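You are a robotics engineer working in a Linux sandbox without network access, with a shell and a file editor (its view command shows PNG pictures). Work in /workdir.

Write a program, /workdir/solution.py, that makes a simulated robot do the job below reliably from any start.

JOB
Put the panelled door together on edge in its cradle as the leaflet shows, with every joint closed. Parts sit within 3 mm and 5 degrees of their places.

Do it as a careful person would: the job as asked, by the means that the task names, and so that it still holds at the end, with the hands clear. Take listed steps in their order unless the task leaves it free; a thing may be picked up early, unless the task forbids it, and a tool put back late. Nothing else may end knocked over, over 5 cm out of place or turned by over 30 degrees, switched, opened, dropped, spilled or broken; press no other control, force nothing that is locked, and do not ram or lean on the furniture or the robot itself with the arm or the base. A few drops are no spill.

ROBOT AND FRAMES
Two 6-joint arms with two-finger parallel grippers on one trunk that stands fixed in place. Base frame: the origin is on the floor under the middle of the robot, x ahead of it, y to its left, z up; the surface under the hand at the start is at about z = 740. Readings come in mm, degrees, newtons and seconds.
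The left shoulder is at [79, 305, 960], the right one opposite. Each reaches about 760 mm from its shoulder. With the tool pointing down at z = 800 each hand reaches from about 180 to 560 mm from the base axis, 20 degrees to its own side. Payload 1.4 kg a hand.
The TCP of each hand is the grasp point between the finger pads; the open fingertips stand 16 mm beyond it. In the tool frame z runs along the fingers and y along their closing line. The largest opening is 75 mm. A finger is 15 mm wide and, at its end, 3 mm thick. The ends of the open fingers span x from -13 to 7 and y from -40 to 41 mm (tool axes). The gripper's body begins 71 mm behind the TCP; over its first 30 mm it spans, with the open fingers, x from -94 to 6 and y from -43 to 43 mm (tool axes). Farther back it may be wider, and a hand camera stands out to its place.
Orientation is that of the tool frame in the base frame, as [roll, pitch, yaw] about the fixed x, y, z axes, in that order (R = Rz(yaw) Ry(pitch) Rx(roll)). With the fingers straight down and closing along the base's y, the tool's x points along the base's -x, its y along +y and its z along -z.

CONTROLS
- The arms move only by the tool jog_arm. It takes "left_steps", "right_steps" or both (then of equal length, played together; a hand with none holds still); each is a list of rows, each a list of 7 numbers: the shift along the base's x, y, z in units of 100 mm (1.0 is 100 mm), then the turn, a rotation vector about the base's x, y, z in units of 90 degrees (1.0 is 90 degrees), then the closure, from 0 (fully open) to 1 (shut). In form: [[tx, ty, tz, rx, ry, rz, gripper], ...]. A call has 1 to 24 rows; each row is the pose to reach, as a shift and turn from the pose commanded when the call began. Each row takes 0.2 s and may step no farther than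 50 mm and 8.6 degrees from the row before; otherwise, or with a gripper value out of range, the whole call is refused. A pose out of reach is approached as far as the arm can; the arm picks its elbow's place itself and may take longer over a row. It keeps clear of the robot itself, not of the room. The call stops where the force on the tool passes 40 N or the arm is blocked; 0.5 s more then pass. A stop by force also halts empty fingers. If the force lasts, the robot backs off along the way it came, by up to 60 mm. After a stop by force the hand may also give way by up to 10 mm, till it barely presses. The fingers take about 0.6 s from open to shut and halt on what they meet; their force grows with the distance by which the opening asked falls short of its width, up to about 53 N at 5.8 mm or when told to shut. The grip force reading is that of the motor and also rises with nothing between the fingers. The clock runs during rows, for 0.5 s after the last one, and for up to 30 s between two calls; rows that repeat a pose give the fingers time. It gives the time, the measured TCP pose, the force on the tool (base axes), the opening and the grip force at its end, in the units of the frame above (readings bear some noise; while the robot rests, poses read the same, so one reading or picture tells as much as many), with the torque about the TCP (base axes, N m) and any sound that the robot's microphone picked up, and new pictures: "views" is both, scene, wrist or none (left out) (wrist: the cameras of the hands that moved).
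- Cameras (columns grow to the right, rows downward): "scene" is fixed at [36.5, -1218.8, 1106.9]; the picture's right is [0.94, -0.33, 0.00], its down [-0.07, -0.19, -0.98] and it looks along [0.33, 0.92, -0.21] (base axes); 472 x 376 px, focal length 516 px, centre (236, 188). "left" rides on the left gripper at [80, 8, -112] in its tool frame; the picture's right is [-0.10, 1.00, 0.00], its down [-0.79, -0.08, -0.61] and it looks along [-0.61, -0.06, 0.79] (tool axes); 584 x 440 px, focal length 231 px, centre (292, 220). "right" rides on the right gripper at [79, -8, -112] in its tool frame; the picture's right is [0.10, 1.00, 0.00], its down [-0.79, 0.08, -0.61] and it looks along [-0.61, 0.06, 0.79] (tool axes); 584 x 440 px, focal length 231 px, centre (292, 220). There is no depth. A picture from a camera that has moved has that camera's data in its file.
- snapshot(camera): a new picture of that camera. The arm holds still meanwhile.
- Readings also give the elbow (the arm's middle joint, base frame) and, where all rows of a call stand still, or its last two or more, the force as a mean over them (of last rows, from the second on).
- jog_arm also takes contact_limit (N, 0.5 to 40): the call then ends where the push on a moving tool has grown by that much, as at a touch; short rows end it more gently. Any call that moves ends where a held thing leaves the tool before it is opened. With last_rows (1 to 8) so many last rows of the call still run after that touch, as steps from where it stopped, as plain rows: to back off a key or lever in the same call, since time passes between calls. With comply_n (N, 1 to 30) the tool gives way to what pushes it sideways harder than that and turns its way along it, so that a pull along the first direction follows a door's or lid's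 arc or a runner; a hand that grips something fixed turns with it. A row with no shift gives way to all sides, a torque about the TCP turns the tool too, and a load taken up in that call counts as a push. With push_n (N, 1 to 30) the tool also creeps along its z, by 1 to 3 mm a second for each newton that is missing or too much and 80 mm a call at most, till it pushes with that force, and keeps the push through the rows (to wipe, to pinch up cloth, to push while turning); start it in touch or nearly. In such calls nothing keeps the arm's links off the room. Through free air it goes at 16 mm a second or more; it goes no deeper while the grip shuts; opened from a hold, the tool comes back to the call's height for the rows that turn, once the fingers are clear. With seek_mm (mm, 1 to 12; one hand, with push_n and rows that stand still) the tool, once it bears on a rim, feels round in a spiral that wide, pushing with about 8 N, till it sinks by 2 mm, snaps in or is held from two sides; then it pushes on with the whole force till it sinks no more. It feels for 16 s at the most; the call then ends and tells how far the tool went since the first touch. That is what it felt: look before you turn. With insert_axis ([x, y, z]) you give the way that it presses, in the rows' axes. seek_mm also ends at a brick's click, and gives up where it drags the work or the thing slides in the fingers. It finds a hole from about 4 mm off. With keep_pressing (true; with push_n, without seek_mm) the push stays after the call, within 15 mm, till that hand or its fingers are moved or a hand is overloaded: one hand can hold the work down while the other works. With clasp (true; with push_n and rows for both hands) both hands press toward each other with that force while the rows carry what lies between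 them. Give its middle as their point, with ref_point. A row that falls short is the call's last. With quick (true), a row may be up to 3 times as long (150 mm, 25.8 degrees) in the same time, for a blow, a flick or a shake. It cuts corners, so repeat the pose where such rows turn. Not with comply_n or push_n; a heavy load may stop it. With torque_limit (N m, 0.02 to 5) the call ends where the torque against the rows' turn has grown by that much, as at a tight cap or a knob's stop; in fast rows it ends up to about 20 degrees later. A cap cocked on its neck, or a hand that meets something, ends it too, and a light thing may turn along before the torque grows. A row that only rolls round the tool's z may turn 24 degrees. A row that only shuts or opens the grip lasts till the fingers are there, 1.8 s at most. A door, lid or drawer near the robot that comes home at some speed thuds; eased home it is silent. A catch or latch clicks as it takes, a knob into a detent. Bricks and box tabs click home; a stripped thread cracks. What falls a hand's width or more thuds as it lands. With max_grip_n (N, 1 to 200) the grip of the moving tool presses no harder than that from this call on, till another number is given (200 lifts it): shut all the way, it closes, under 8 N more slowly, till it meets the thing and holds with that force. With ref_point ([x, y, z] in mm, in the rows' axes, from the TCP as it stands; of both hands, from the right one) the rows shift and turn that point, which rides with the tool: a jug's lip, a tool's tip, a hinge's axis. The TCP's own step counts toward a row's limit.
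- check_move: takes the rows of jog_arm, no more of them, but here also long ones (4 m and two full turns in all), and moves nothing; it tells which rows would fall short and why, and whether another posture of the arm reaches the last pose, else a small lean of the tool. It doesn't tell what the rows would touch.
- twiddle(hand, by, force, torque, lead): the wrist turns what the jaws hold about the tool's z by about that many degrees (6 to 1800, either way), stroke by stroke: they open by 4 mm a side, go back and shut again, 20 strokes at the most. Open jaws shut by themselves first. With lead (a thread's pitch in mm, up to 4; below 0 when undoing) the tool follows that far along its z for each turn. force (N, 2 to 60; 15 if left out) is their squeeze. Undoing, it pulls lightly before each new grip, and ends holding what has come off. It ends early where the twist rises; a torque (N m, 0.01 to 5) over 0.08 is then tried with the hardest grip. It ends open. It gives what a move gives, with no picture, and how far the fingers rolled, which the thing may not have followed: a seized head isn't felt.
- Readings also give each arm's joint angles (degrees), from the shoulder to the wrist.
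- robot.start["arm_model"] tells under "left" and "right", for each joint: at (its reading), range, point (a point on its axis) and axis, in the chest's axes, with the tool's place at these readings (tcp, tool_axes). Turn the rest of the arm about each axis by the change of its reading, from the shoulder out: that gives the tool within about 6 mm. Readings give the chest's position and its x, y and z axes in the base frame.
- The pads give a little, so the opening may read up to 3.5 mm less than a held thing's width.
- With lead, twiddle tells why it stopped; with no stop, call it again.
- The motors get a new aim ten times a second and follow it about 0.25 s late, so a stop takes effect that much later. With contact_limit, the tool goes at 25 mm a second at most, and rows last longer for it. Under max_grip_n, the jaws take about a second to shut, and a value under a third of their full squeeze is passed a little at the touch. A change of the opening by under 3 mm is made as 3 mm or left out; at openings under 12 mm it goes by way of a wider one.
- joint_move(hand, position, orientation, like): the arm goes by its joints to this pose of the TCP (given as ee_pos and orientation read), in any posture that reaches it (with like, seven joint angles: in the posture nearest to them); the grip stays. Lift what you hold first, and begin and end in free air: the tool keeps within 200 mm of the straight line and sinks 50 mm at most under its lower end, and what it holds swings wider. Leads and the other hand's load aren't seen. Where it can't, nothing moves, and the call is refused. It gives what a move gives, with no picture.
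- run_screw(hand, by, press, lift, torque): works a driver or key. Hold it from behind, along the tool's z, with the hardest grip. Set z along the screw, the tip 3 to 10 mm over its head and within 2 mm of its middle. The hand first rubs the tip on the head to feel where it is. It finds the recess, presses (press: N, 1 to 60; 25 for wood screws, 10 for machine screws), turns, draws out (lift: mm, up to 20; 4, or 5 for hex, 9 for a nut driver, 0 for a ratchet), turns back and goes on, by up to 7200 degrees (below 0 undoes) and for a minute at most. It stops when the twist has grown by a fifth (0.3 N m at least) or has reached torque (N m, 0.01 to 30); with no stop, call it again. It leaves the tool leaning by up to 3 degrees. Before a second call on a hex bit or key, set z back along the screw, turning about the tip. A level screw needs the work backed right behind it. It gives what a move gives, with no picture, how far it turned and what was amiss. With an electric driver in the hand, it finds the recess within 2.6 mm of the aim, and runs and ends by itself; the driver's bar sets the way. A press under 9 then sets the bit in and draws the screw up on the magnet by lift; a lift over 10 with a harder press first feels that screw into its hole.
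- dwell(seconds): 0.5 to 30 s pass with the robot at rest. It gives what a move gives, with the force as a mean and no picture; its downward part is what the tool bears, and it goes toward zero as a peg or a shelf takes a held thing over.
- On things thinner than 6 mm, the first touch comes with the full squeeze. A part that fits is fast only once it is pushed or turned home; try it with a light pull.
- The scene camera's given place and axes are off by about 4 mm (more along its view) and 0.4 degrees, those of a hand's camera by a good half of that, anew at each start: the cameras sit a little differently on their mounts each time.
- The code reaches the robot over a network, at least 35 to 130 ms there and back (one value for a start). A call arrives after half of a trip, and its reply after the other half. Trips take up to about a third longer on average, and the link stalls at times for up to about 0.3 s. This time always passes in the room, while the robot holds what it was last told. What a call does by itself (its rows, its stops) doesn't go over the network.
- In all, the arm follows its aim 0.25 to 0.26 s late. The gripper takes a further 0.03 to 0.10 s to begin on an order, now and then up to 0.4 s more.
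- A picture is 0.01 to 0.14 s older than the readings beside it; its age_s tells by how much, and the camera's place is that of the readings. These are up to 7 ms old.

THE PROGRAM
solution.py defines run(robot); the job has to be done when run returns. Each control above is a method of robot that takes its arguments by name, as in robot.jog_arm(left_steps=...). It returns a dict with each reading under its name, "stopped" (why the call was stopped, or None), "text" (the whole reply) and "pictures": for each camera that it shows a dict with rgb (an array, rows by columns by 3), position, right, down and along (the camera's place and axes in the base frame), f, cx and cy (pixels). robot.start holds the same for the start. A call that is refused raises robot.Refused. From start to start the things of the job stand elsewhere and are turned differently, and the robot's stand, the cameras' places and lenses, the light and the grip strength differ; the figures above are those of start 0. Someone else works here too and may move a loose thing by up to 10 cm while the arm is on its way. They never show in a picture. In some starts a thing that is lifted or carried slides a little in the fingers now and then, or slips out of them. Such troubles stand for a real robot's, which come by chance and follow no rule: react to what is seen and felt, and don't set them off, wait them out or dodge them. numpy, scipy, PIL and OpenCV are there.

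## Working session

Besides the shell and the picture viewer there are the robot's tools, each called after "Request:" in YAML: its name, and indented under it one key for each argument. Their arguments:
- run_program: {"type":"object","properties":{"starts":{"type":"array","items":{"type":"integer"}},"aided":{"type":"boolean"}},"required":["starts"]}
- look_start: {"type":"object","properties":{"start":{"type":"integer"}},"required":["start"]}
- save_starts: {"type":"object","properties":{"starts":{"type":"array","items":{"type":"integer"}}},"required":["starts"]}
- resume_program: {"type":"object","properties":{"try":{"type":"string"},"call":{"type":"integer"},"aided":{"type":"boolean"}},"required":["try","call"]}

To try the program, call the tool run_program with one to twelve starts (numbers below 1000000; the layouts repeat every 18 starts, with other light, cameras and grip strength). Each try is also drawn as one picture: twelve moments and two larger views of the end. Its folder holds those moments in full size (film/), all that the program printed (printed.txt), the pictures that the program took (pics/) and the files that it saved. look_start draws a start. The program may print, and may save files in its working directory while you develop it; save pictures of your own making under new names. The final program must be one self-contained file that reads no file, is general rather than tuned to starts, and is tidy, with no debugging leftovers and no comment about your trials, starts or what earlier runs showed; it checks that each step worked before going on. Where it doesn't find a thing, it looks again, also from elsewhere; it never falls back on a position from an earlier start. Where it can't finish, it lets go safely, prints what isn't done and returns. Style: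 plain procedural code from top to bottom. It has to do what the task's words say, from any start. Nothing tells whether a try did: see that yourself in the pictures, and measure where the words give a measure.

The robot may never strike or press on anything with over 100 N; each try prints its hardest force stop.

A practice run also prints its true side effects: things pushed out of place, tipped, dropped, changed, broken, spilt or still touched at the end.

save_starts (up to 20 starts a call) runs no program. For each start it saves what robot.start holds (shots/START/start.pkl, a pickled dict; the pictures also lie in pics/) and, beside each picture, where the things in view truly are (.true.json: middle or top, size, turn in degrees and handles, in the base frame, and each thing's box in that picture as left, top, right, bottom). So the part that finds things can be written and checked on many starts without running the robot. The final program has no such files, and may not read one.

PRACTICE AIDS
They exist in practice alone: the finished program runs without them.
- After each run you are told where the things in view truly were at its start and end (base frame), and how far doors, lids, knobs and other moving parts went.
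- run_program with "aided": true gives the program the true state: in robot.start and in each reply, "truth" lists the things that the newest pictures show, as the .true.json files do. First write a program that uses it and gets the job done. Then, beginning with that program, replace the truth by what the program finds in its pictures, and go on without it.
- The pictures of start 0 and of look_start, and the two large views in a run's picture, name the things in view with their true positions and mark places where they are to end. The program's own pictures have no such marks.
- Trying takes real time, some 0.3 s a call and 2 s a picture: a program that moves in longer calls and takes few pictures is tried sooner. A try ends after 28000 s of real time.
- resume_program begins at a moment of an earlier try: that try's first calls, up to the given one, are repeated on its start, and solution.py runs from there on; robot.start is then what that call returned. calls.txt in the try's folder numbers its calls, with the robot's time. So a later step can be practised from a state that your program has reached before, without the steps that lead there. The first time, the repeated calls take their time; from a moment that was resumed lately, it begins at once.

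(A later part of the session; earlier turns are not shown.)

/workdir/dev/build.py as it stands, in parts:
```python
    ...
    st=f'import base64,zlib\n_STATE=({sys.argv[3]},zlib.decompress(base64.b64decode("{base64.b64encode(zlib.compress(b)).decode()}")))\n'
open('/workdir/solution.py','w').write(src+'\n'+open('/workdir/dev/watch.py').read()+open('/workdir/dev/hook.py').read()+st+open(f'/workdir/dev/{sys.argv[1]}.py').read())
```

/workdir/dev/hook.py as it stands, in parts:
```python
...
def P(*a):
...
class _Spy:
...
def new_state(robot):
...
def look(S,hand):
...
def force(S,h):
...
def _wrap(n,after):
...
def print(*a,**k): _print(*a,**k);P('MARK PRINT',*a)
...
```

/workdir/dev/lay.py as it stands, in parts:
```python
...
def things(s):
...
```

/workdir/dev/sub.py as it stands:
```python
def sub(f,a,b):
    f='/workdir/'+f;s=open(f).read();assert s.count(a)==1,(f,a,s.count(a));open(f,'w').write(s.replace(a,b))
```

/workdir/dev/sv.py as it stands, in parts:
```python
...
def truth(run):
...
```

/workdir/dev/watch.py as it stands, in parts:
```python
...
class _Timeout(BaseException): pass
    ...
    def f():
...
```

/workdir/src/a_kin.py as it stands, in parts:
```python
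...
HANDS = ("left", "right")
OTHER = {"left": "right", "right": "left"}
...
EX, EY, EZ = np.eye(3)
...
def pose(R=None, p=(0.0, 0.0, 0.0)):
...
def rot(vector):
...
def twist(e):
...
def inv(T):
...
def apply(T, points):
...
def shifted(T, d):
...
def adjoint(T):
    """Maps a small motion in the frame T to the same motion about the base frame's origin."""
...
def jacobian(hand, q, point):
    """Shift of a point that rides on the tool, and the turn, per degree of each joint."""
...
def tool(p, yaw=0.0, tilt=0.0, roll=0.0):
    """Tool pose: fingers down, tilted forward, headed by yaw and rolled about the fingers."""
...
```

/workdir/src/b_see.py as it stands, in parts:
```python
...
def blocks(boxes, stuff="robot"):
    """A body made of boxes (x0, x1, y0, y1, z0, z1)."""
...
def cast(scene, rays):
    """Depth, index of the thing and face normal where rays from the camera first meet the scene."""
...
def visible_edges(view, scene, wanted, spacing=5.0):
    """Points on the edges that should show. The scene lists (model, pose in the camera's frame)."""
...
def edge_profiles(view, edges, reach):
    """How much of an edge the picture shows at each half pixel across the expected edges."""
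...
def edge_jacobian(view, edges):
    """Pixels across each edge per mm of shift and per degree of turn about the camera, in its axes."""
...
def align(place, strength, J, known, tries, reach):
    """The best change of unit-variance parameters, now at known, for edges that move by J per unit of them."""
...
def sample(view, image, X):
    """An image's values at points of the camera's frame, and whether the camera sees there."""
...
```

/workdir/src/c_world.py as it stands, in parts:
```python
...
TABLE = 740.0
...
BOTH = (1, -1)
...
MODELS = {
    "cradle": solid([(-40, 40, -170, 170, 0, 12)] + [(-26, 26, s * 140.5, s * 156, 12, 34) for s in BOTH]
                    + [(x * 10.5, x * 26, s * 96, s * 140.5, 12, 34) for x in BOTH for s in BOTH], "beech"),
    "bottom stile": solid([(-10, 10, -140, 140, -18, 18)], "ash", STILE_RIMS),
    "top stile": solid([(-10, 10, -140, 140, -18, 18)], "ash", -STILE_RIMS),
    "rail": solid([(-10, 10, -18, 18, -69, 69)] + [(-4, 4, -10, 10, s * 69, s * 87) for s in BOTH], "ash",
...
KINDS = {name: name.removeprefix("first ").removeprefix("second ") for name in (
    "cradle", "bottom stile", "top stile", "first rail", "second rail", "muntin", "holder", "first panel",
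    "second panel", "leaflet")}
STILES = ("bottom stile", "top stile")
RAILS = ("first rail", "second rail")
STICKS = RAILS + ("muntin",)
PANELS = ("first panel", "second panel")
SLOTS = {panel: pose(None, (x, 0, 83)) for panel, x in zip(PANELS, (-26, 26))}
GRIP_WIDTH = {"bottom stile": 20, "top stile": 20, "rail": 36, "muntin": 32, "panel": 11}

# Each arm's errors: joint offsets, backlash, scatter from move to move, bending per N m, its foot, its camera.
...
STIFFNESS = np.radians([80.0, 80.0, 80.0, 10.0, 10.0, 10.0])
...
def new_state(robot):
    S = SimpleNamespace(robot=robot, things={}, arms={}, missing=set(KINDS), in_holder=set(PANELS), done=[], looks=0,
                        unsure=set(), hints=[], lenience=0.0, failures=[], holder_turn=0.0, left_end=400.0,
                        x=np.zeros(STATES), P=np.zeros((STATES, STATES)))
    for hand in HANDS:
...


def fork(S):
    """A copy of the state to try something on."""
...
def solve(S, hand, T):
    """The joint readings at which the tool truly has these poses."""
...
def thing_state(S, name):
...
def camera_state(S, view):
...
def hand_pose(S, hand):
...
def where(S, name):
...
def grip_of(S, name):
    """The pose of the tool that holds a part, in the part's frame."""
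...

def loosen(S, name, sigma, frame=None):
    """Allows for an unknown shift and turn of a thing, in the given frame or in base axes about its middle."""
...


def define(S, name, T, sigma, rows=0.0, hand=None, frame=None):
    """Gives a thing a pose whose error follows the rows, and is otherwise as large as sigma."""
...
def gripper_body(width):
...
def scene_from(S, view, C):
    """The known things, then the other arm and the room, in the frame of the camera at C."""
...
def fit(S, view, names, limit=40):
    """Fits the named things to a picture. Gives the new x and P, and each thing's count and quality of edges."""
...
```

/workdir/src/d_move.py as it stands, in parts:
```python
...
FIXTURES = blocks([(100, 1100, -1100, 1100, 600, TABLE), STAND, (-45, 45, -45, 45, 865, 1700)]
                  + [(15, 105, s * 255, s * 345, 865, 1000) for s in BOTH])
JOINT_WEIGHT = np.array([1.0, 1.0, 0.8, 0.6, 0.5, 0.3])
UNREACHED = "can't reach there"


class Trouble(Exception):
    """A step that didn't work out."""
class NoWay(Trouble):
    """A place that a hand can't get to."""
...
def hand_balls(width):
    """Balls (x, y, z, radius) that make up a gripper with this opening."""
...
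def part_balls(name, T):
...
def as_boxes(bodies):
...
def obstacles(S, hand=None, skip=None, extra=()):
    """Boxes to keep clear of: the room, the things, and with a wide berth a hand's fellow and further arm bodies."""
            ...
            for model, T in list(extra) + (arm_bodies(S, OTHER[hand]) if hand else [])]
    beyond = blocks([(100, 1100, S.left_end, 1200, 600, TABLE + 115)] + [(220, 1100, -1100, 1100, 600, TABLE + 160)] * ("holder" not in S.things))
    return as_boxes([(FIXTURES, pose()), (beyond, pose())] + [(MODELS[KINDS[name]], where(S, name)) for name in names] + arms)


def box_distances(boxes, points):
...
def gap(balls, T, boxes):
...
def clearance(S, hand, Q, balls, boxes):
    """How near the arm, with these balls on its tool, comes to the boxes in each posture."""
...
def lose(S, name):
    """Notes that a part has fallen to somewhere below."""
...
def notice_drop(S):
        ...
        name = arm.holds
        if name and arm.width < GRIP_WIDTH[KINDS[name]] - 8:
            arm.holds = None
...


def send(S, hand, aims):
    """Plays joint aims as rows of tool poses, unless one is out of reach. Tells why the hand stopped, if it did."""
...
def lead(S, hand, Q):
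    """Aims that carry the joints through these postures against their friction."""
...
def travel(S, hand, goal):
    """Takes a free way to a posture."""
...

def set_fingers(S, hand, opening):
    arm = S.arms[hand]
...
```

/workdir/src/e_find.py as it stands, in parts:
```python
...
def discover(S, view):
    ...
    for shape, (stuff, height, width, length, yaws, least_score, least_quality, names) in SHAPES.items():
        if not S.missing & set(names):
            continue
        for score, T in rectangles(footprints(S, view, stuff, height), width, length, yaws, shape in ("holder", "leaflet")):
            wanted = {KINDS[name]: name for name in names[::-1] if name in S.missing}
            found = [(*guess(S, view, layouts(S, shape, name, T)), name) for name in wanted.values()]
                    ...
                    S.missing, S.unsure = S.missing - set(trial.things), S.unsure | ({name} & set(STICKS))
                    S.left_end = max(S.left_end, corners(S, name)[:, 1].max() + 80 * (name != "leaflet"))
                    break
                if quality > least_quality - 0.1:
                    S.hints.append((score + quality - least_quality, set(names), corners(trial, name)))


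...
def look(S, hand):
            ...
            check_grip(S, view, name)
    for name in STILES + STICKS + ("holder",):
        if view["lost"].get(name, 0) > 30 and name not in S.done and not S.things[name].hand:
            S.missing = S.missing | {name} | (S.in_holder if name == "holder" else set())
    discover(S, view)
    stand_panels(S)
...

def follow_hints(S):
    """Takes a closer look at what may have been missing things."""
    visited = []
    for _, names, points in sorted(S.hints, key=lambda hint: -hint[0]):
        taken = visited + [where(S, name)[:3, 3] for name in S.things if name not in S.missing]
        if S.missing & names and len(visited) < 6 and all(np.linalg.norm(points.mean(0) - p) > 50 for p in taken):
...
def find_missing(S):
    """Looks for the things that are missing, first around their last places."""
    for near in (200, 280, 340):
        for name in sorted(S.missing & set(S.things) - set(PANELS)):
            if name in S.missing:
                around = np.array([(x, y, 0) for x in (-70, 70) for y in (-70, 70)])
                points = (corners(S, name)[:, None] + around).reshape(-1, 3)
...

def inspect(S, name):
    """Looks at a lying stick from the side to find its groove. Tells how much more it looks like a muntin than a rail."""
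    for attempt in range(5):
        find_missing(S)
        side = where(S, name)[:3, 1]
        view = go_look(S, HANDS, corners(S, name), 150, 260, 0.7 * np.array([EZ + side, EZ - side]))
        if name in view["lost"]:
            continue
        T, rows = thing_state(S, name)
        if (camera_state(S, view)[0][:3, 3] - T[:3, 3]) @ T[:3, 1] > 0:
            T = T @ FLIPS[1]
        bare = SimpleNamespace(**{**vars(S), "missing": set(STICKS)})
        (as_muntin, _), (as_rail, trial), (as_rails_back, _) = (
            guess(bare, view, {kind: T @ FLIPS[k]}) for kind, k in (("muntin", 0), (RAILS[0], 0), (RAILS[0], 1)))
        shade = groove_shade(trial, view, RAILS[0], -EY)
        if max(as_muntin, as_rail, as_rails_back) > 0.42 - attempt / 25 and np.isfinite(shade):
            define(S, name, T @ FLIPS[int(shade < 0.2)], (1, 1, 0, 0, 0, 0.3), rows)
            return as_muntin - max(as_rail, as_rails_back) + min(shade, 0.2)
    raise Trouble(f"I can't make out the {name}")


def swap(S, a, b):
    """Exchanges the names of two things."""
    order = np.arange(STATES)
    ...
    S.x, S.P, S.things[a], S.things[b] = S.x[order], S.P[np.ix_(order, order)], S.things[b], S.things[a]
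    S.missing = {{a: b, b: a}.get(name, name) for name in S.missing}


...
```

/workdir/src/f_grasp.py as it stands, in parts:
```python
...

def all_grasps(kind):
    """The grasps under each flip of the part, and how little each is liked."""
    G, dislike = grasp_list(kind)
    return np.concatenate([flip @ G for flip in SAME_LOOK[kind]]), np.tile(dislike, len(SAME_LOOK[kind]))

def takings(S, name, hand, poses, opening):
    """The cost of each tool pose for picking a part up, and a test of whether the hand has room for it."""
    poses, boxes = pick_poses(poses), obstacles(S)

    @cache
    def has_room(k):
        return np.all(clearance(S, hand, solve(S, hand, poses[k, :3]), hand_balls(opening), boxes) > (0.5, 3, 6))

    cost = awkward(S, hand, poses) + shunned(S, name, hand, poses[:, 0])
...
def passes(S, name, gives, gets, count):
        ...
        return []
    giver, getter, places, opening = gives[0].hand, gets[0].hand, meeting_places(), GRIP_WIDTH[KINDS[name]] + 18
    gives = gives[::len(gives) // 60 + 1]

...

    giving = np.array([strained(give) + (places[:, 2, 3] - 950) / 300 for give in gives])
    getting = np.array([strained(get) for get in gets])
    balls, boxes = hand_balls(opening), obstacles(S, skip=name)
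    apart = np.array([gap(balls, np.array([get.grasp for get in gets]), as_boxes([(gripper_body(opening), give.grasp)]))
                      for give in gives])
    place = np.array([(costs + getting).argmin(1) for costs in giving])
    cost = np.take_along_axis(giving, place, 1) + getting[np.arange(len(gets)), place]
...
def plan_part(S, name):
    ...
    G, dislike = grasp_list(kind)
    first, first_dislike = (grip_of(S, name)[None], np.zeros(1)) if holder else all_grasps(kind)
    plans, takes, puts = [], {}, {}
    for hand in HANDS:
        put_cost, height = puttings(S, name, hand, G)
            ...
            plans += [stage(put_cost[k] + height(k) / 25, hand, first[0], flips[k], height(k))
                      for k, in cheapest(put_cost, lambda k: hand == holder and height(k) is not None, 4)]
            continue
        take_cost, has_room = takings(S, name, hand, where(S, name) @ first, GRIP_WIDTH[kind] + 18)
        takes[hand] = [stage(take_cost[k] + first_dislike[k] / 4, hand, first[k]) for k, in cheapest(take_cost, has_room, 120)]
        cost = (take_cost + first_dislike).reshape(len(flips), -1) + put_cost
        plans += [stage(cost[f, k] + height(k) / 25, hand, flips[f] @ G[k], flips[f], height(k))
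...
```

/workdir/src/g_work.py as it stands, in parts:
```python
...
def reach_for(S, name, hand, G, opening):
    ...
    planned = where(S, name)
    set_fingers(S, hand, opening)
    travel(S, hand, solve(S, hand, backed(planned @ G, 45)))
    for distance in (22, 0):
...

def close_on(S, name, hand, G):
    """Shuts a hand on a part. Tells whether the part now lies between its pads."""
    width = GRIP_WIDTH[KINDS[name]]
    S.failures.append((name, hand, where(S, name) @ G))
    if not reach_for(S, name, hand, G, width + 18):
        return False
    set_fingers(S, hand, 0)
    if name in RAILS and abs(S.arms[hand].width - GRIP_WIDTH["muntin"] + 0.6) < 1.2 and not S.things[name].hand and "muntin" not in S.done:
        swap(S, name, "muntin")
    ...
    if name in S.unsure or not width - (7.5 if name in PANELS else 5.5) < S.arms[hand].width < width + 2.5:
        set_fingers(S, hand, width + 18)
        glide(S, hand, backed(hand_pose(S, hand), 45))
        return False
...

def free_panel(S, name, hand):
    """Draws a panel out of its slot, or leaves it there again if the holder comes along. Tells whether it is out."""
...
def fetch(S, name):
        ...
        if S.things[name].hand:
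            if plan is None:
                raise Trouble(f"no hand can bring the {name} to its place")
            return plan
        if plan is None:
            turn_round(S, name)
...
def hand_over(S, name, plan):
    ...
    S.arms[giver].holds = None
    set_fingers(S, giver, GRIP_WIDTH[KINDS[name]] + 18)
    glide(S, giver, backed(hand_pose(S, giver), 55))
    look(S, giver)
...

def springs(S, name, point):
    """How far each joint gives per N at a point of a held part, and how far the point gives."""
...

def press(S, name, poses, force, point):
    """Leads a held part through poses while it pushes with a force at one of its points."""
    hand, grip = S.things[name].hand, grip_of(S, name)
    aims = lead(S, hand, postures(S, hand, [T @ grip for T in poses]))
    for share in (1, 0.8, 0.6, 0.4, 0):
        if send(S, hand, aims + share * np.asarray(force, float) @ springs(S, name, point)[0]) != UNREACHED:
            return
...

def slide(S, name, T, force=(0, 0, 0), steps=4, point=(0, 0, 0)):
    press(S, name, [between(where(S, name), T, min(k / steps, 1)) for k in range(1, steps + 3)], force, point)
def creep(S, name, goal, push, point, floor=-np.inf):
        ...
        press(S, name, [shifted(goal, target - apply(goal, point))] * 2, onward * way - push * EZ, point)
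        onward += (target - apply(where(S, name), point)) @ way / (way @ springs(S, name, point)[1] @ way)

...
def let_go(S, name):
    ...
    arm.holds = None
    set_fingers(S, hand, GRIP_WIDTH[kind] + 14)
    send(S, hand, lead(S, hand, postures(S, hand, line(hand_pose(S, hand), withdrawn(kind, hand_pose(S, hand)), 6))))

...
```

```bash
cd /workdir; cat > src/e_lost.py <<'EOF'


# ---------------------------------------------------------------- finding parts that may lie anyhow

VOXEL = 5.0
SIDES = np.array([(-0.6, 0, 0.8), (0.1, 0.65, 0.75), (0.1, -0.65, 0.75), (0.3, 0, 0.95)])


def add_clues(S, view):
    """Marks a view's pixels: 1 for wood on the table that no known thing explains, -2 for the bare table."""
    v, u = np.indices(view["mask"].shape)[:, ::2, ::2]
    view["scene"] = scene_from(S, view, view["camera"])
    depth, thing, _ = cast(view["scene"], np.c_[(np.c_[u.ravel(), v.ravel()] - view["centre"]) / view["f"], np.ones(u.size)])
    depth, table = (cv2.resize(np.float32(a).reshape(u.shape), view["mask"].shape[::-1], interpolation=cv2.INTER_NEAREST)
                    for a in (np.minimum(depth, 3000), thing == len(view["scene"]) - 1))
    bare = table * cv2.erode(np.uint8((view["wood"] < 0.1) & ~view["mask"]), np.ones((3, 3), np.uint8))
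    top = cv2.fillConvexPoly(0 * table, cv2.convexHull(np.int32(np.argwhere(bare)[:, ::-1])), 1) if bare.any() else 0
    view["clues"] = np.dstack([cv2.erode(table * top, np.ones((7, 7), np.uint8)) * view["wood"] - 2 * bare, depth])


def clues_at(views, points):
    """How much the views speak for something unknown at these points."""
    total = 0
    for view in views:
        X = apply(inv(view["camera"]), points)
        values, seen = sample(view, view["clues"], X)
        total += values[..., 0] * (seen & (values[..., 1] > X[..., 2] - 5))
    return total


def inner_points(kind):
    half = np.maximum(MODELS[kind]["high"][0] - 3, 0)
    return np.stack(np.meshgrid(*map(np.linspace, -half, half, np.ceil(half / 9).astype(int) + 1)), -1).reshape(-1, 3)


def even_steps(kind):
    """Shifts and turns that each move a part's corners by about a millimetre."""
    half = MODELS[kind]["high"][0]
    return np.r_[1, 1, 1, 50 / np.hypot(np.roll(half, 1), np.roll(half, 2))]


def rough_poses(views, kind, boxes, centre, radius):
    """Poses of a part, best first, that fill what the views leave unexplained around a place."""
    rng, inner, low = np.random.default_rng(len(views)), inner_points(kind), np.r_[centre[:2] - radius, TABLE - 1.5 * VOXEL]
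    grid = low + VOXEL * np.moveaxis(np.indices((int(2 * radius / VOXEL),) * 2 + (48,)), 0, -1)
    volume = clues_at(views, grid) - (grid[..., 2] - TABLE) / 300
    some = volume > -3
    volume[some] -= 5 * np.concatenate([box_distances(boxes, part).min(-1) < -2.6 for part in np.array_split(grid[some], 99)])

    def filled(T):
        cells = np.round((apply(T, inner) - low) / VOXEL).astype(int)
        return volume.ravel()[np.ravel_multi_index(np.moveaxis(cells, -1, 0), volume.shape, "clip")].mean(-1)

    weight = np.maximum(volume.ravel() + 0.3, 0.0) ** 3 + 1e-9
    places = grid.reshape(-1, 3)[rng.choice(volume.size, 30000, p=weight / weight.sum())]
    T = pose(Rot.random(len(places), random_state=len(views)).as_matrix(), places)
    T = T[np.argsort(-filled(T))[:600]]
    for step in np.geomspace(9, 1, 18):
        moves = step * even_steps(kind) * rng.normal(size=(8 * len(T), 6))
        moves[:len(T)] = 0
        T = T @ pose(Rot.from_rotvec(moves[:, 3:], degrees=True).as_matrix(), moves[:, :3]).reshape(8, -1, 4, 4)
        T = T[filled(T).argmax(0), np.arange(T.shape[1])]
    return T[np.argsort(-filled(T))]


def distinct(kind, poses, apart, count):
    """The first poses of a part whose corners differ by so much."""
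    points, kept = np.outer(BOTH, MODELS[kind]["high"][0]), []
    for T in poses:
        alike = apply(T @ np.array(SAME_LOOK[kind]), points)
        if len(kept) < count and all(np.abs(alike - apply(other, points)).max((1, 2)).min() > apart for other in kept):
            kept.append(T)
    return kept


def fit_views(views, kind, T, reach):
    """Fits a part near a pose to the edges in several views. Gives its pose and the quality of each edge point."""
    sigma, found = reach / 3.5 * even_steps(kind), []
    for view in views:
        seen = inv(view["camera"]) @ T
        edges = visible_edges(view, [(MODELS[kind], seen)] + view["scene"], [0], 7.0)
        if len(edges["uv"]):
            found.append((*edge_profiles(view, edges, reach), edge_jacobian(view, edges) @ adjoint(seen) * sigma))
    if not found:
        return T, np.zeros(0)
    change, _, quality = align(*(np.concatenate(a) for a in zip(*found)), np.zeros(6), reach ** 2 // 6, reach)
    return T @ twist(change * sigma), quality


def best_pose(S, views, name, centre, radius, guesses):
    """The pose in which a part best explains the views while it rests on something, and the quality of that fit."""
    kind, known = KINDS[name], fork(S)
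    known.things = {other: thing for other, thing in S.things.items() if other not in S.missing | {name}}
    boxes = as_boxes([(FIXTURES, pose())] + [(MODELS[KINDS[other]], where(S, other)) for other in known.things])
    for view in views:
        add_clues(known, view)
    poses = guesses + distinct(kind, rough_poses(views, kind, boxes, centre, radius), 8, 50)
    for reach, count in ((14, 16), (8, 4), (4, 1)):
        found = []
        for T in poses:
            T, quality = fit_views(views, kind, T, reach)
            astray = max(abs(gap(part_balls(name, T), pose(), boxes)) - 4, 0)
            merit = np.sum(quality - 0.22) + 12 * clues_at(views, apply(T, inner_points(kind))).mean() - 3 * astray
            found.append((merit, quality.sum() / (len(quality) + 20), T))
        found.sort(key=lambda f: -f[0])
        poses = distinct(kind, [T for _, _, T in found], 2, count)
        poses += [poses[0] @ flip for flip in FLIPS[1:]]
    return found[0][2], found[0][1]


def glances(S, points, near, far, sides):
    """Views of the points from these sides, as far as a hand gets there."""
    views = []
    for side in sides:
        with suppress(NoWay):
            view = go_look(S, HANDS, points, near, far, side[None])
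            views.append({**view, **stuff_maps(S, view), "camera": camera_state(S, view)[0]})
    return views


def track_down(S, name):
    """Looks for a part from several sides, first around its last place, then farther, and closely at what may be it."""
    centre, model = np.r_[where(S, name)[:2, 3], TABLE + 10], MODELS[KINDS[name]]
    for radius in (230, 330, 450):
        zone = centre + 0.3 * radius * np.array([(x, y, 0) for x in range(-2, 3) for y in range(-2, 3)])
        views = glances(S, zone, radius, radius + 170, SIDES)
        guesses = [seat(S, name)] + [where(S, "holder") @ slot for slot in SLOTS.values() if name in PANELS]
        for closer in (SIDES[1:3], SIDES[::3], []) if views else ():
            T, quality = best_pose(S, views, name, centre, radius, guesses)
            if len(guesses) > 1 + 2 * (name in PANELS) and np.abs(T - guesses[-1])[:3, 3].max() < 6 and quality > POOR_FIT[KINDS[name]] + 0.1:
                define(S, name, T, np.r_[1.5, 1.5, 1, 0.7 * even_steps(KINDS[name])[3:]], frame=T)
                S.missing, S.unsure = S.missing - {name}, S.unsure | ({name} - set(PANELS))
                if name in PANELS and np.linalg.norm(T[:3, 3] - guesses[1 + PANELS.index(name)][:3, 3]) < 7:
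                    S.in_holder, S.fallen = S.in_holder | {name}, S.fallen - {name}
                return
            guesses.append(T)
            views += glances(S, apply(T, inner_points(KINDS[name])[::3]), 170, 300, closer)
EOF
cat > /tmp/e.py <<'EOF'
exec(open('dev/sub.py').read())
sub('src/c_world.py','''unsure=set(), hints=[],''','''unsure=set(), fallen=set(), hints=[],''')
sub('src/c_world.py','''holder_turn=0.0, left_end=400.0,
''','''holder_turn=0.0, left_end=400.0,
                        front=900.0, ''')
sub('src/c_world.py','''front=900.0,                         x=''','''front=900.0, x=''')
sub('src/c_world.py','''GRIP_WIDTH = {"bottom stile": 20, "top stile": 20, "rail": 36, "muntin": 32, "panel": 11}
''','''GRIP_WIDTH = {"bottom stile": 20, "top stile": 20, "rail": 36, "muntin": 32, "panel": 11}
''')
sub('src/c_world.py','''def loosen(S, name''','''def width_in(kind, G):
    """How wide a part is between the fingers in these grasps. A panel is only ever spanned by its raised field."""
    return np.abs(G[..., :3, 1]).round() @ (2 * MODELS[kind]["high"][-1 if kind == "panel" else 0])


def loosen(S, name''')
sub('src/d_move.py','''    beyond = blocks([(100, 1100, S.left_end, 1200, 600, TABLE + 115)] + [(220, 1100, -1100, 1100, 600, TABLE + 160)] * ("holder" not in S.things))
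''','''    unknown = 160 if "holder" not in S.things else 55 if S.missing & S.fallen else 0
    beyond = blocks([(100, 1100, S.left_end, 1200, 600, TABLE + 115), (220, 1100, -1100, 1100, 600, TABLE + unknown)])
''')
sub('src/d_move.py','''    S.missing = S.missing | {name}
''','''    S.missing, S.fallen = S.missing | {name}, S.fallen | {name}
''')
sub('src/d_move.py','''arm.width < GRIP_WIDTH[KINDS[name]] - 8:''','''arm.width < width_in(KINDS[name], grip_of(S, name)) - 8:''')
sub('src/e_find.py','''        if not S.missing & set(names):
            continue''','''        if not (S.missing - S.fallen) & set(names):
            continue''')
sub('src/e_find.py','''for name in names[::-1] if name in S.missing}''','''for name in names[::-1] if name in S.missing - S.fallen}''')
sub('src/e_find.py','''                    S.left_end = max(S.left_end, corners(S, name)[:, 1].max() + 80 * (name != "leaflet"))
''','''                    S.left_end = max(S.left_end, corners(S, name)[:, 1].max() + 80 * (name != "leaflet"))
                    S.front = min(S.front, corners(S, name)[:, 0].min())
''')
sub('src/e_find.py','''    for name in STILES + STICKS + ("holder",):
        if view["lost"]''','''    for name in {*SEATS, "holder"} - S.in_holder:
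        if view["lost"]''')
sub('src/e_find.py','''    for near in (200, 280, 340):
        for name in sorted(S.missing & set(S.things) - set(PANELS)):
            if name in S.missing:
''','''    for near in (0, 200, 280, 340, 0):
        for name in [name for name in KINDS if name in S.things]:
            if name in S.missing & S.fallen and not near:
                track_down(S, name)
            if name in S.missing - S.fallen - set(PANELS) and near:
''')
sub('src/e_find.py','''        follow_hints(S)
    if S.missing:
        survey(S)''','''        follow_hints(S)
        if near > 300:
            S.fallen = S.fallen | (S.missing & set(S.things) & set(SEATS) - S.in_holder)
    if S.missing:
        survey(S)''')
old=open('src/e_find.py').read();a=old.index('def inspect(');b=old.index('def swap(')
new='''def inspect(S, name):
    """Looks at a lying part from the side to find its groove. Tells how much more it looks like a muntin than a rail."""
    model, face, over = (RAILS[0], -EY, FLIPS[1]) if name in STICKS else (name, EZ * BOTH[STILES.index(name)], FLIPS[2])
    for attempt in range(5):
        find_missing(S)
        side = where(S, name)[:3, :3] @ face
        view = go_look(S, HANDS, corners(S, name), 150, 260, 0.7 * np.array([EZ + side, EZ - side]))
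        if name in view["lost"]:
            continue
        T, rows = thing_state(S, name)
        if (camera_state(S, view)[0][:3, 3] - T[:3, 3]) @ T[:3, :3] @ face < 0:
            T = T @ over
        bare = SimpleNamespace(**{**vars(S), "missing": S.missing | set(STICKS if name in STICKS else [name])})
        (grooved, trial), (plain, _) = (guess(bare, view, {model: T @ flip}) for flip in (pose(), over))
        as_muntin = guess(bare, view, {"muntin": T})[0] if name in STICKS else 0
        shade = groove_shade(trial, view, model, face)
        if max(as_muntin, grooved, plain) > 0.42 - attempt / 25 and np.isfinite(shade):
            define(S, name, T @ over if shade < 0.2 else T, np.array([1, 1, 0, 0, 0, 0.3]) + 0.5 * (name in S.fallen), rows)
            return as_muntin - max(grooved, plain) + min(shade, 0.2)
    raise Trouble(f"I can't make out the {name}")


'''
open('src/e_find.py','w').write(old[:a]+new+old[b:])
sub('src/e_find.py','''    S.missing = {{a: b, b: a}.get(name, name) for name in S.missing}
''','''    S.missing, S.fallen = ({{a: b, b: a}.get(name, name) for name in names} for names in (S.missing, S.fallen))
''')
# grasps
sub('src/f_grasp.py','''def takings(S, name, hand, poses, opening):
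    """The cost of each tool pose for picking a part up, and a test of whether the hand has room for it."""
    poses, boxes = pick_poses(poses), obstacles(S)

    @cache
    def has_room(k):
        return np.all(clearance(S, hand, solve(S, hand, poses[k, :3]), hand_balls(opening), boxes) > (0.5, 3, 6))
''','''@cache
def odd_grasps(kind):
    """Grasps that only serve to pick up a fallen part: from any side, shallow ones too, or by a panel's raised field."""
    if kind == "panel":
        G = np.array([flip @ tool((21, 0, z), 0, 90 + tilt) for flip in FLIPS for z in (-24, -12, 0, 12, 24) for tilt in (0,)])
        return G, np.abs(G[:, 2, 3]) / 4 + 8
    G, dislike = all_grasps(kind)
    G, dislike = (G[::3], dislike[::3]) if kind in STILES else (G, dislike)
    rolls = pose(np.array([rot(angle * (EY if kind in STILES else EZ)) for angle in (0, 90, 180, 270)]))
    return (np.concatenate([roll @ backed(G, less) for less in (0, 7) for roll in rolls]),
            np.concatenate([dislike + less for less in (0, 7) for _ in rolls]))


def opening_for(S, name, G):
    """How far the fingers open for these grasps; less for a fallen part, which may lie near to others."""
    return np.minimum(width_in(KINDS[name], G) + (12 if name in S.fallen and not S.things[name].hand else 18), 75)


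def takings(S, name, hand, poses, opening):
    """The cost of each tool pose for picking a part up, and a test of whether the hand has room for it."""
    poses, boxes, opening = pick_poses(poses), obstacles(S), np.broadcast_to(opening, len(poses))

    @cache
    def has_room(k):
        return np.all(clearance(S, hand, solve(S, hand, poses[k, :3]), hand_balls(round(opening[k])), boxes) > (0.5, 3, 6))
''')
sub('src/f_grasp.py','''    giver, getter, places, opening = gives[0].hand, gets[0].hand, meeting_places(), GRIP_WIDTH[KINDS[name]] + 18
''','''    giver, getter, places, kind = gives[0].hand, gets[0].hand, meeting_places(), KINDS[name]
''')
sub('src/f_grasp.py','''    giving = np.array([strained(give) + (places[:, 2, 3] - 950) / 300 for give in gives])
''','''    exposed = (places[:, 2, 3] - 950) / 300 + np.maximum(S.front + 10 - places[:, 0, 3], 0) / 20
    giving = np.array([strained(give) + exposed for give in gives])
''')
sub('src/f_grasp.py','''    balls, boxes = hand_balls(opening), obstacles(S, skip=name)
    apart = np.array([gap(balls, np.array([get.grasp for get in gets]), as_boxes([(gripper_body(opening), give.grasp)]))
                      for give in gives])
''','''    balls, boxes = hand_balls(GRIP_WIDTH[kind] + 18), obstacles(S, skip=name)
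    bodies = [(gripper_body(min(width_in(kind, give.grasp) + 18, 75)), give.grasp) for give in gives]
    apart = np.array([gap(balls, np.array([get.grasp for get in gets]), as_boxes([body])) for body in bodies])
''')
sub('src/f_grasp.py','''    plans, takes, puts = [], {}, {}
''','''    if name in S.fallen and not holder:
        first, first_dislike = map(np.concatenate, zip((first, first_dislike), odd_grasps(kind)))
    plans, takes, puts, proper = [], {}, {}, width_in(kind, first[0]) == GRIP_WIDTH[kind]
''')
sub('src/f_grasp.py','''lambda k: hand == holder and height(k) is not None, 4)]''','''lambda k: hand == holder and proper and height(k) is not None, 4)]''')
sub('src/f_grasp.py','''where(S, name) @ first, GRIP_WIDTH[kind] + 18)''','''where(S, name) @ first, opening_for(S, name, first))''')
sub('src/f_grasp.py','''        cost = (take_cost + first_dislike).reshape(len(flips), -1) + put_cost''','''        cost = (take_cost + first_dislike)[:len(flips) * len(G)].reshape(len(flips), -1) + put_cost''')
# work
sub('src/g_work.py','''    width = GRIP_WIDTH[KINDS[name]]
    S.failures.append((name, hand, where(S, name) @ G))
    if not reach_for(S, name, hand, G, width + 18):
        return False
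    set_fingers(S, hand, 0)
    if name in RAILS and abs(''','''    width, opening = width_in(KINDS[name], G), opening_for(S, name, G)
    S.failures.append((name, hand, where(S, name) @ G))
    if not reach_for(S, name, hand, G, opening):
        return False
    if width > 60:
        bear_down(S, hand, [hand_pose(S, hand) @ pose(None, 2 * EZ)] * 3, 8)
    set_fingers(S, hand, 0)
    if name in RAILS and abs(''')
sub('src/g_work.py','''        set_fingers(S, hand, width + 18)
        glide''','''        set_fingers(S, hand, opening)
        glide''')
sub('src/g_work.py','''def close_on(''','''def bear_down(S, hand, poses, force):
    """Leads a hand through poses while its fingertips push along the fingers' direction with a force."""
    T = hand_pose(S, hand)
    J = jacobian(hand, S.arms[hand].q, apply(T, 16 * EZ))[:3]
    send(S, hand, lead(S, hand, postures(S, hand, poses)) - force * np.degrees(J[2]) / 1000 / STIFFNESS)


def close_on(''')
sub('src/g_work.py','''    set_fingers(S, giver, GRIP_WIDTH[KINDS[name]] + 18)
''','''    set_fingers(S, giver, S.arms[giver].width + 18)
''')
sub('src/g_work.py','''    set_fingers(S, hand, GRIP_WIDTH[kind] + 14)
''','''    set_fingers(S, hand, max(arm.width, GRIP_WIDTH[kind]) + 14)
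''')
EOF
python3 /tmp/e.py; sed -n '/^def find_missing/,/^def inspect/p' src/e_find.py
```

```text
def find_missing(S):
    """Looks for the things that are missing, first around their last places."""
    for near in (0, 200, 280, 340, 0):
        for name in [name for name in KINDS if name in S.things]:
            if name in S.missing & S.fallen and not near:
                track_down(S, name)
            if name in S.missing - S.fallen - set(PANELS) and near:
                around = np.array([(x, y, 0) for x in (-70, 70) for y in (-70, 70)])
                points = (corners(S, name)[:, None] + around).reshape(-1, 3)
                with suppress(NoWay):
                    go_look(S, HANDS, np.maximum(points, (0, -np.inf, TABLE)), near, near + 120, EZ[None])
        follow_hints(S)
        if near > 300:
            S.fallen = S.fallen | (S.missing & set(S.things) & set(SEATS) - S.in_holder)
    if S.missing:
        survey(S)


def inspect(S, name):
```

```bash
cd /workdir; cat > /tmp/e.py <<'EOF'
exec(open('dev/sub.py').read())
sub('src/f_grasp.py','''        G = np.array([flip @ tool((21, 0, z), 0, 90 + tilt) for flip in FLIPS for z in (-24, -12, 0, 12, 24) for tilt in (0,)])
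''','''        G = np.array([flip @ tool((-21, 0, z), 0, 90) for flip in FLIPS for z in range(-24, 25, 8)])
''')
old=open('src/g_work.py').read();a=old.index('def bear_down(');b=old.index('def close_on(')
open('src/g_work.py','w').write(old[:a]+old[b:])
sub('src/g_work.py','''        bear_down(S, hand, [hand_pose(S, hand) @ pose(None, 2 * EZ)] * 3, 8)
''','''        T = where(S, name) @ backed(G, -2)
        bear(S, hand, [T] * 3, 7 * T[:3, 2], apply(T, FINGERTIPS))
''')
old=open('src/g_work.py').read();a=old.index('def springs(');b=old.index('def slide(')
open('src/g_work.py','w').write(old[:a]+'''def press(S, name, poses, force, point):
    """Leads a held part through poses while it pushes with a force at one of its points."""
    bear(S, S.things[name].hand, np.array(poses) @ grip_of(S, name), force, apply(where(S, name), point))


'''+old[b:])
sub('src/g_work.py','''springs(S, name, point)[1] @ way)''','''springs(S, S.things[name].hand, now)[1] @ way)''')
sub('src/d_move.py','''def set_fingers(''','''def springs(S, hand, point):
    """How far each joint gives per N at a point that rides on the tool, and how far the point gives."""
    J = jacobian(hand, S.arms[hand].q, point)[:3]
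    give = np.degrees(J) / 1000 / STIFFNESS
    return give, give @ J.T


def bear(S, hand, poses, force, point):
    """Leads a hand through poses while it pushes with a force at a point, or with as much of it as is in reach."""
    aims = lead(S, hand, postures(S, hand, poses))
    for share in (1, 0.8, 0.6, 0.4, 0):
        if send(S, hand, aims + share * np.asarray(force, float) @ springs(S, hand, point)[0]) != UNREACHED:
            return
    raise NoWay(f"the {hand} hand {UNREACHED}")


def set_fingers(''')
sub('src/d_move.py','''UNREACHED = "can't reach there"
''','''FINGERTIPS = np.array([-3.0, 0, 16])
UNREACHED = "can't reach there"
''')
sub('src/f_grasp.py','''def all_grasps(kind):
    """The grasps under each flip of the part, and how little each is liked."""
''','''def all_grasps(kind):
    """The grasps under each flip of the part, and how little each is liked."""
''')
sub('src/f_grasp.py','''def opening_for(''','''def pick_grasps(S, name):
    lists = [all_grasps(KINDS[name])] + [odd_grasps(KINDS[name])] * (name in S.fallen)
    return map(np.concatenate, zip(*lists))


def opening_for(''')
sub('src/f_grasp.py','''    if name in S.fallen and not holder:
        first, first_dislike = map(np.concatenate, zip((first, first_dislike), odd_grasps(kind)))
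''','')
sub('src/f_grasp.py','''if holder else all_grasps(kind)
''','''if holder else pick_grasps(S, name)
''')
sub('src/g_work.py','''def free_panel(''','''def can_take(S, name):
    G, _ = pick_grasps(S, name)
    for hand in HANDS:
        cost, has_room = takings(S, name, hand, where(S, name) @ G, opening_for(S, name, G) + 8)
        if cheapest(np.where(cost < 3, cost, np.inf), has_room, 1):
            return True
    return False


def drag_ways(S, name, tips):
    """Hands, tool poses and shifts, shortest first, that drag a part over the table to where it can be taken."""
    T, boxes, rng = where(S, name), obstacles(S, skip=name), np.random.default_rng(len(S.failures))
    R = Rot.from_euler("ZYZ", rng.uniform((-180, 115, -180), (180, 180, 180), (1500, 3)), degrees=True).as_matrix()
    starts = pose(R, tips - R @ FINGERTIPS)
    for way in [length * rot(angle * EZ) @ EX for length in (45, 80, 120, 170, 230) for angle in range(0, 360, 20)]:
        path, trial = np.linspace(0, way, 9), fork(S)
        room = gap(part_balls(name, T), pose(None, path + 12 * EZ * 0 + 4 * EZ), boxes)
        define(trial, name, shifted(T, way), 0.1)
        if room.min() < min(room[0] - 1, 2) or (T[:3, 3] + way)[0] < min(S.front + 40, T[0, 3]) or not can_take(trial, name):
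            continue
        poses = shifted(starts[:, None], np.vstack([path[::2] + 10 * EZ, 45 * EZ, way + 45 * EZ]))
        cost = np.array([awkward(S, hand, poses) + shunned(S, name, hand, starts) + 4 * R[:, 2, 2] for hand in HANDS])
        for h, k in cheapest(cost, lambda h, k: clearance(S, HANDS[h], solve(S, HANDS[h], poses[k]), hand_balls(0), boxes).min() > 6, 1):
            yield HANDS[h], starts[k], way


def drag(S, name):
    """Drags a fallen part to a better place, with the shut fingertips pressed on its top. Tells whether there is one."""
    T = where(S, name)
    tips = T[:3, 3] + EZ * min(MODELS[KINDS[name]]["high"][-1 if name in PANELS else 0] / (np.abs(T[2, :3]) + 1e-6))
    for hand, start, way in drag_ways(S, name, tips):
        S.failures.append((name, hand, start))
        park(S, OTHER[hand])
        set_fingers(S, hand, 0)
        travel(S, hand, solve(S, hand, shifted(start, 45 * EZ)))
        look(S, hand)
        start = shifted(start, (where(S, name) - T)[:3, 3])
        settle(S, hand, shifted(start, 12 * EZ), 2)
        path = np.linspace(0, way, int(np.linalg.norm(way) / 20) + 2)
        for k, shift in enumerate(path):
            force = -5 * EZ + 3 * way / np.linalg.norm(way) * (k > 0)
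            bear(S, hand, line(hand_pose(S, hand), shifted(start, shift), 8), force, apply(hand_pose(S, hand), FINGERTIPS))
        define(S, name, shifted(T, way), 1.0)
        lose(S, name)
        bear(S, hand, [hand_pose(S, hand)], 2 * EZ, tips + way)
        glide(S, hand, shifted(hand_pose(S, hand), 70 * EZ))
        set_fingers(S, hand, 75)
        return True
    return False


def free_panel(''')
sub('src/g_work.py','''path + 12 * EZ * 0 + 4 * EZ''','''path + 4 * EZ''')
sub('src/g_work.py','''        if plan is None:
            turn_round(S, name)
            continue''','''        if plan is None:
            if name not in S.fallen or not drag(S, name):
                turn_round(S, name)
            continue''')
EOF
python3 /tmp/e.py
cat > dev/drop.py <<'EOF'

# forced drops
_G.drops={};_G.armed=None;_G.open=None
_SpyGet=_Spy.__getattr__
def _get(s,n):
    f=_SpyGet(s,n)
    def g(**k):
        if n=='jog_arm' and _G.open:
            for h in HANDS:
                for r in k.get(h+'_steps',[])[-4:]: r[6]=_G.open
        r=f(**k)
        for t in r.get('truth') or []: _G.truth[(t['name'],round(t['centre'][0]/30),round(t['centre'][1]/30))]=(_G.calls,t)
        return r
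    return g
_Spy.__getattr__=_get;_G.truth={};_G.rng=None
_move1=move
def move(S,hand,Q):
    arm=S.arms[hand]
    if _G.rng is None: _G.rng=np.random.default_rng(int(np.asarray(S.robot.start['pictures']['left']['rgb']).sum()))
    if arm.holds and _G.armed==arm.holds and _G.drops.get(arm.holds,0)>0 and len(Q)>7:
        _G.drops[arm.holds]-=1;_G.armed=None
        k=min(_G.rng.integers(6,14),len(Q));_G.open=max(1-(arm.width+14)/75,0.001)
        send(S,hand,lead(S,hand,np.array(Q[:k])));_G.open=None
        P('MARK DROP',arm.holds,where(S,arm.holds)[:3,3].round(0))
        set_fingers(S,hand,0)
    _move1(S,hand,Q)
def _arm(S,r,n): _G.armed=n
_wrap('fetch',_arm)
def _truth(S,n):
    p=where(S,n)[:3,3];c=[(np.linalg.norm(p-t['centre']),t) for k,t in _G.truth.values() if k>_G.calls-4 and KINDS[n].split()[-1] in t['name']]
    if not c: return ''
    d,t=min(c,key=lambda a:a[0]);return 'truth off %.1f tilt %s'%(d,t.get('tilt'))
_wrap('best_pose',lambda S,r,v,n,*a:P('best',n,len(v),r[0][:3,3].round(0),r[0][2,:3].round(2),'q%.2f'%r[1]))
_wrap('track_down',lambda S,r,n:P('MARK tracked',n,n not in S.missing,where(S,n)[:3,3].round(0),where(S,n)[2,:3].round(2),_truth(S,n)))
_wrap('drag',lambda S,r,n:P('MARK dragged',n,r,where(S,n)[:3,3].round(0)))
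_wrap('inspect',lambda S,r,n:P('inspected',n,'%.2f'%r,where(S,n)[2,:3].round(2)))
EOF
cat > dev/ex17.py <<'EOF'
_G.drops={n:1 for n in SEATS}
def _run0(robot):
    S=new_state(robot);name="first panel";_G.drops={name:1}
    for i in range(7):
        try:
            if i in (1,3) and name in S.fallen:
                sort_sticks(S);P('MARK test drag',drag(S,name))
            plan=fetch(S,name)
            if i>0: _G.armed=None
            while plan.then:
                hand_over(S,name,plan);plan=plan.then
            _G.drops[name]=1;_G.armed=name
            travel(S,plan.hand,solve(S,plan.hand,pose(None,(0,-200,60))@raised(S,name,150)@inv(plan.flip)@grip_of(S,name)))
        except Trouble as t:
            print('Trying again',t);back_off(S)
EOF
sed -i "s#open('/workdir/dev/hook.py').read()+st#open('/workdir/dev/hook.py').read()+open('/workdir/dev/drop.py').read()+st#" dev/build.py
python3 dev/build.py ex11; timeout 550 python3 dev/mock2.py 0 | tail -3; python3 dev/build.py ex17
```

```text
The door is together.
```

Request:
run_program:
  starts: [1,0]
  aided: true

```text
start 1: the program ran to its end; ended at 1403 s after 873 calls; force stops 1, the hardest at 40 N; side effects: none; picture: runs/038_start1/film.png
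truly, at the start (base frame, mm): ash stile middle [258.0, 57.0, 758.0], turned -84.0 degrees; ash stile middle [418.0, 417.0, 758.0], turned 17.0 degrees; ash rail middle [294.0, -136.0, 750.0], turned -90.0 degrees; ash rail middle [334.0, -365.0, 750.0], turned -79.0 degrees; ash muntin middle [263.0, -231.0, 750.0], turned -115.0 degrees; walnut panel middle [447.0, -241.0, 823.0], turned -67.0 degrees; walnut panel middle [495.0, -221.0, 823.0], turned -67.0 degrees; panel holder middle [471.0, -231.0, 752.0], turned -67.0 degrees; model drawer middle [339.0, 695.0, 760.0], turned -90.0 degrees; model drawer middle [226.0, 695.0, 760.0], turned -87.0 degrees; model drawer middle [452.0, 695.0, 760.0], turned -93.0 degrees
truly, at the end (base frame, mm): ash stile middle [258.0, 57.0, 758.0], turned -84.0 degrees; ash stile middle [418.0, 417.0, 758.0], turned 17.0 degrees; ash rail middle [294.0, -135.0, 750.0], turned -90.0 degrees; ash rail middle [334.0, -365.0, 750.0], turned -79.0 degrees; ash muntin middle [263.0, -231.0, 750.0], turned -115.0 degrees; walnut panel middle [481.0, 135.0, 746.0], turned 1.0 degrees; walnut panel middle [496.0, -221.0, 823.0], turned -68.0 degrees; model drawer middle [226.0, 695.0, 760.0], turned -87.0 degrees; model drawer middle [339.0, 695.0, 760.0], turned -90.0 degrees; striped model door middle [231.0, 825.0, 793.0], turned -90.0 degrees; model drawer middle [452.0, 695.0, 760.0], turned -93.0 degrees; striped model door middle [269.0, 825.0, 793.0], turned -90.0 degrees; narrow model backboard middle [311.0, 825.0, 793.0], turned -90.0 degrees; narrow model backboard middle [349.0, 825.0, 793.0], turned -90.0 degrees; wide model backboard middle [387.0, 825.0, 793.0], turned -90.0 degrees; back holder middle [330.0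, 825.0, 753.0], turned -90.0 degrees
Trying again the first panel has slipped out of the right hand
Trying again I can't get hold of the first panel
Trying again the first panel has slipped out of the right hand
Trying again I can't get hold of the first panel
Trying again I can't get hold of the first panel
Trying again no hand can bring the first panel to its place
Trying again no hand can bring the first panel to its place

start 0: the program ran to its end; ended at 156 s after 156 calls; force stops 0; side effects: door panel a is still touched; picture: runs/038_start0/film.png
truly, at the start (base frame, mm): ash stile middle [597.0, 9.0, 758.0], turned -73.0 degrees; ash stile middle [494.0, 339.0, 758.0], turned 25.0 degrees; ash rail middle [347.0, -213.0, 750.0], turned -106.0 degrees; ash rail middle [339.0, -420.0, 750.0], turned -97.0 degrees; ash muntin middle [338.0, -339.0, 750.0], turned -79.0 degrees; walnut panel middle [544.0, -334.0, 823.0], turned -123.0 degrees; walnut panel middle [588.0, -363.0, 823.0], turned -123.0 degrees; model drawer middle [326.0, 595.0, 760.0], turned -87.0 degrees; model drawer middle [439.0, 595.0, 760.0], turned -90.0 degrees; model drawer middle [552.0, 595.0, 760.0], turned -93.0 degrees; striped model door middle [331.0, 725.0, 793.0], turned -90.0 degrees; striped model door middle [369.0, 725.0, 793.0], turned -90.0 degrees; panel holder middle [566.0, -348.0, 752.0], turned -123.0 degrees; narrow model backboard middle [411.0, 725.0, 793.0], turned -90.0 degrees; narrow model backboard middle [449.0, 725.0, 793.0], turned -90.0 degrees; back holder middle [430.0, 725.0, 753.0], turned -90.0 degrees
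truly, at the end (base frame, mm): ash stile middle [597.0, 9.0, 758.0], turned -73.0 degrees; ash stile middle [494.0, 339.0, 758.0], turned 25.0 degrees; ash rail middle [435.0, -251.0, 750.0], turned -107.0 degrees; ash rail middle [339.0, -420.0, 750.0], turned -97.0 degrees; ash muntin middle [338.0, -339.0, 750.0], turned -79.0 degrees; walnut panel middle [522.0, -357.0, 872.0], turned -124.0 degrees; walnut panel middle [587.0, -362.0, 823.0], turned -123.0 degrees; panel holder middle [565.0, -348.0, 752.0], turned -123.0 degrees; model drawer middle [326.0, 595.0, 760.0], turned -87.0 degrees; striped model door middle [331.0, 725.0, 793.0], turned -90.0 degrees; model drawer middle [439.0, 595.0, 760.0], turned -90.0 degrees; striped model door middle [369.0, 725.0, 793.0], turned -90.0 degrees; narrow model backboard middle [411.0, 725.0, 793.0], turned -90.0 degrees; narrow model backboard middle [449.0, 725.0, 793.0], turned -90.0 degrees; back holder middle [430.0, 725.0, 753.0], turned -90.0 degrees; wide model backboard middle [487.0, 725.0, 793.0], turned -90.0 degrees
Trying again the right hand can't reach there
Trying again the right hand can't reach there
Trying again the right hand can't reach there
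Trying again the right hand can't reach there
Trying again the right hand can't reach there
Trying again the right hand can't reach there
Trying again the right hand can't reach there
```

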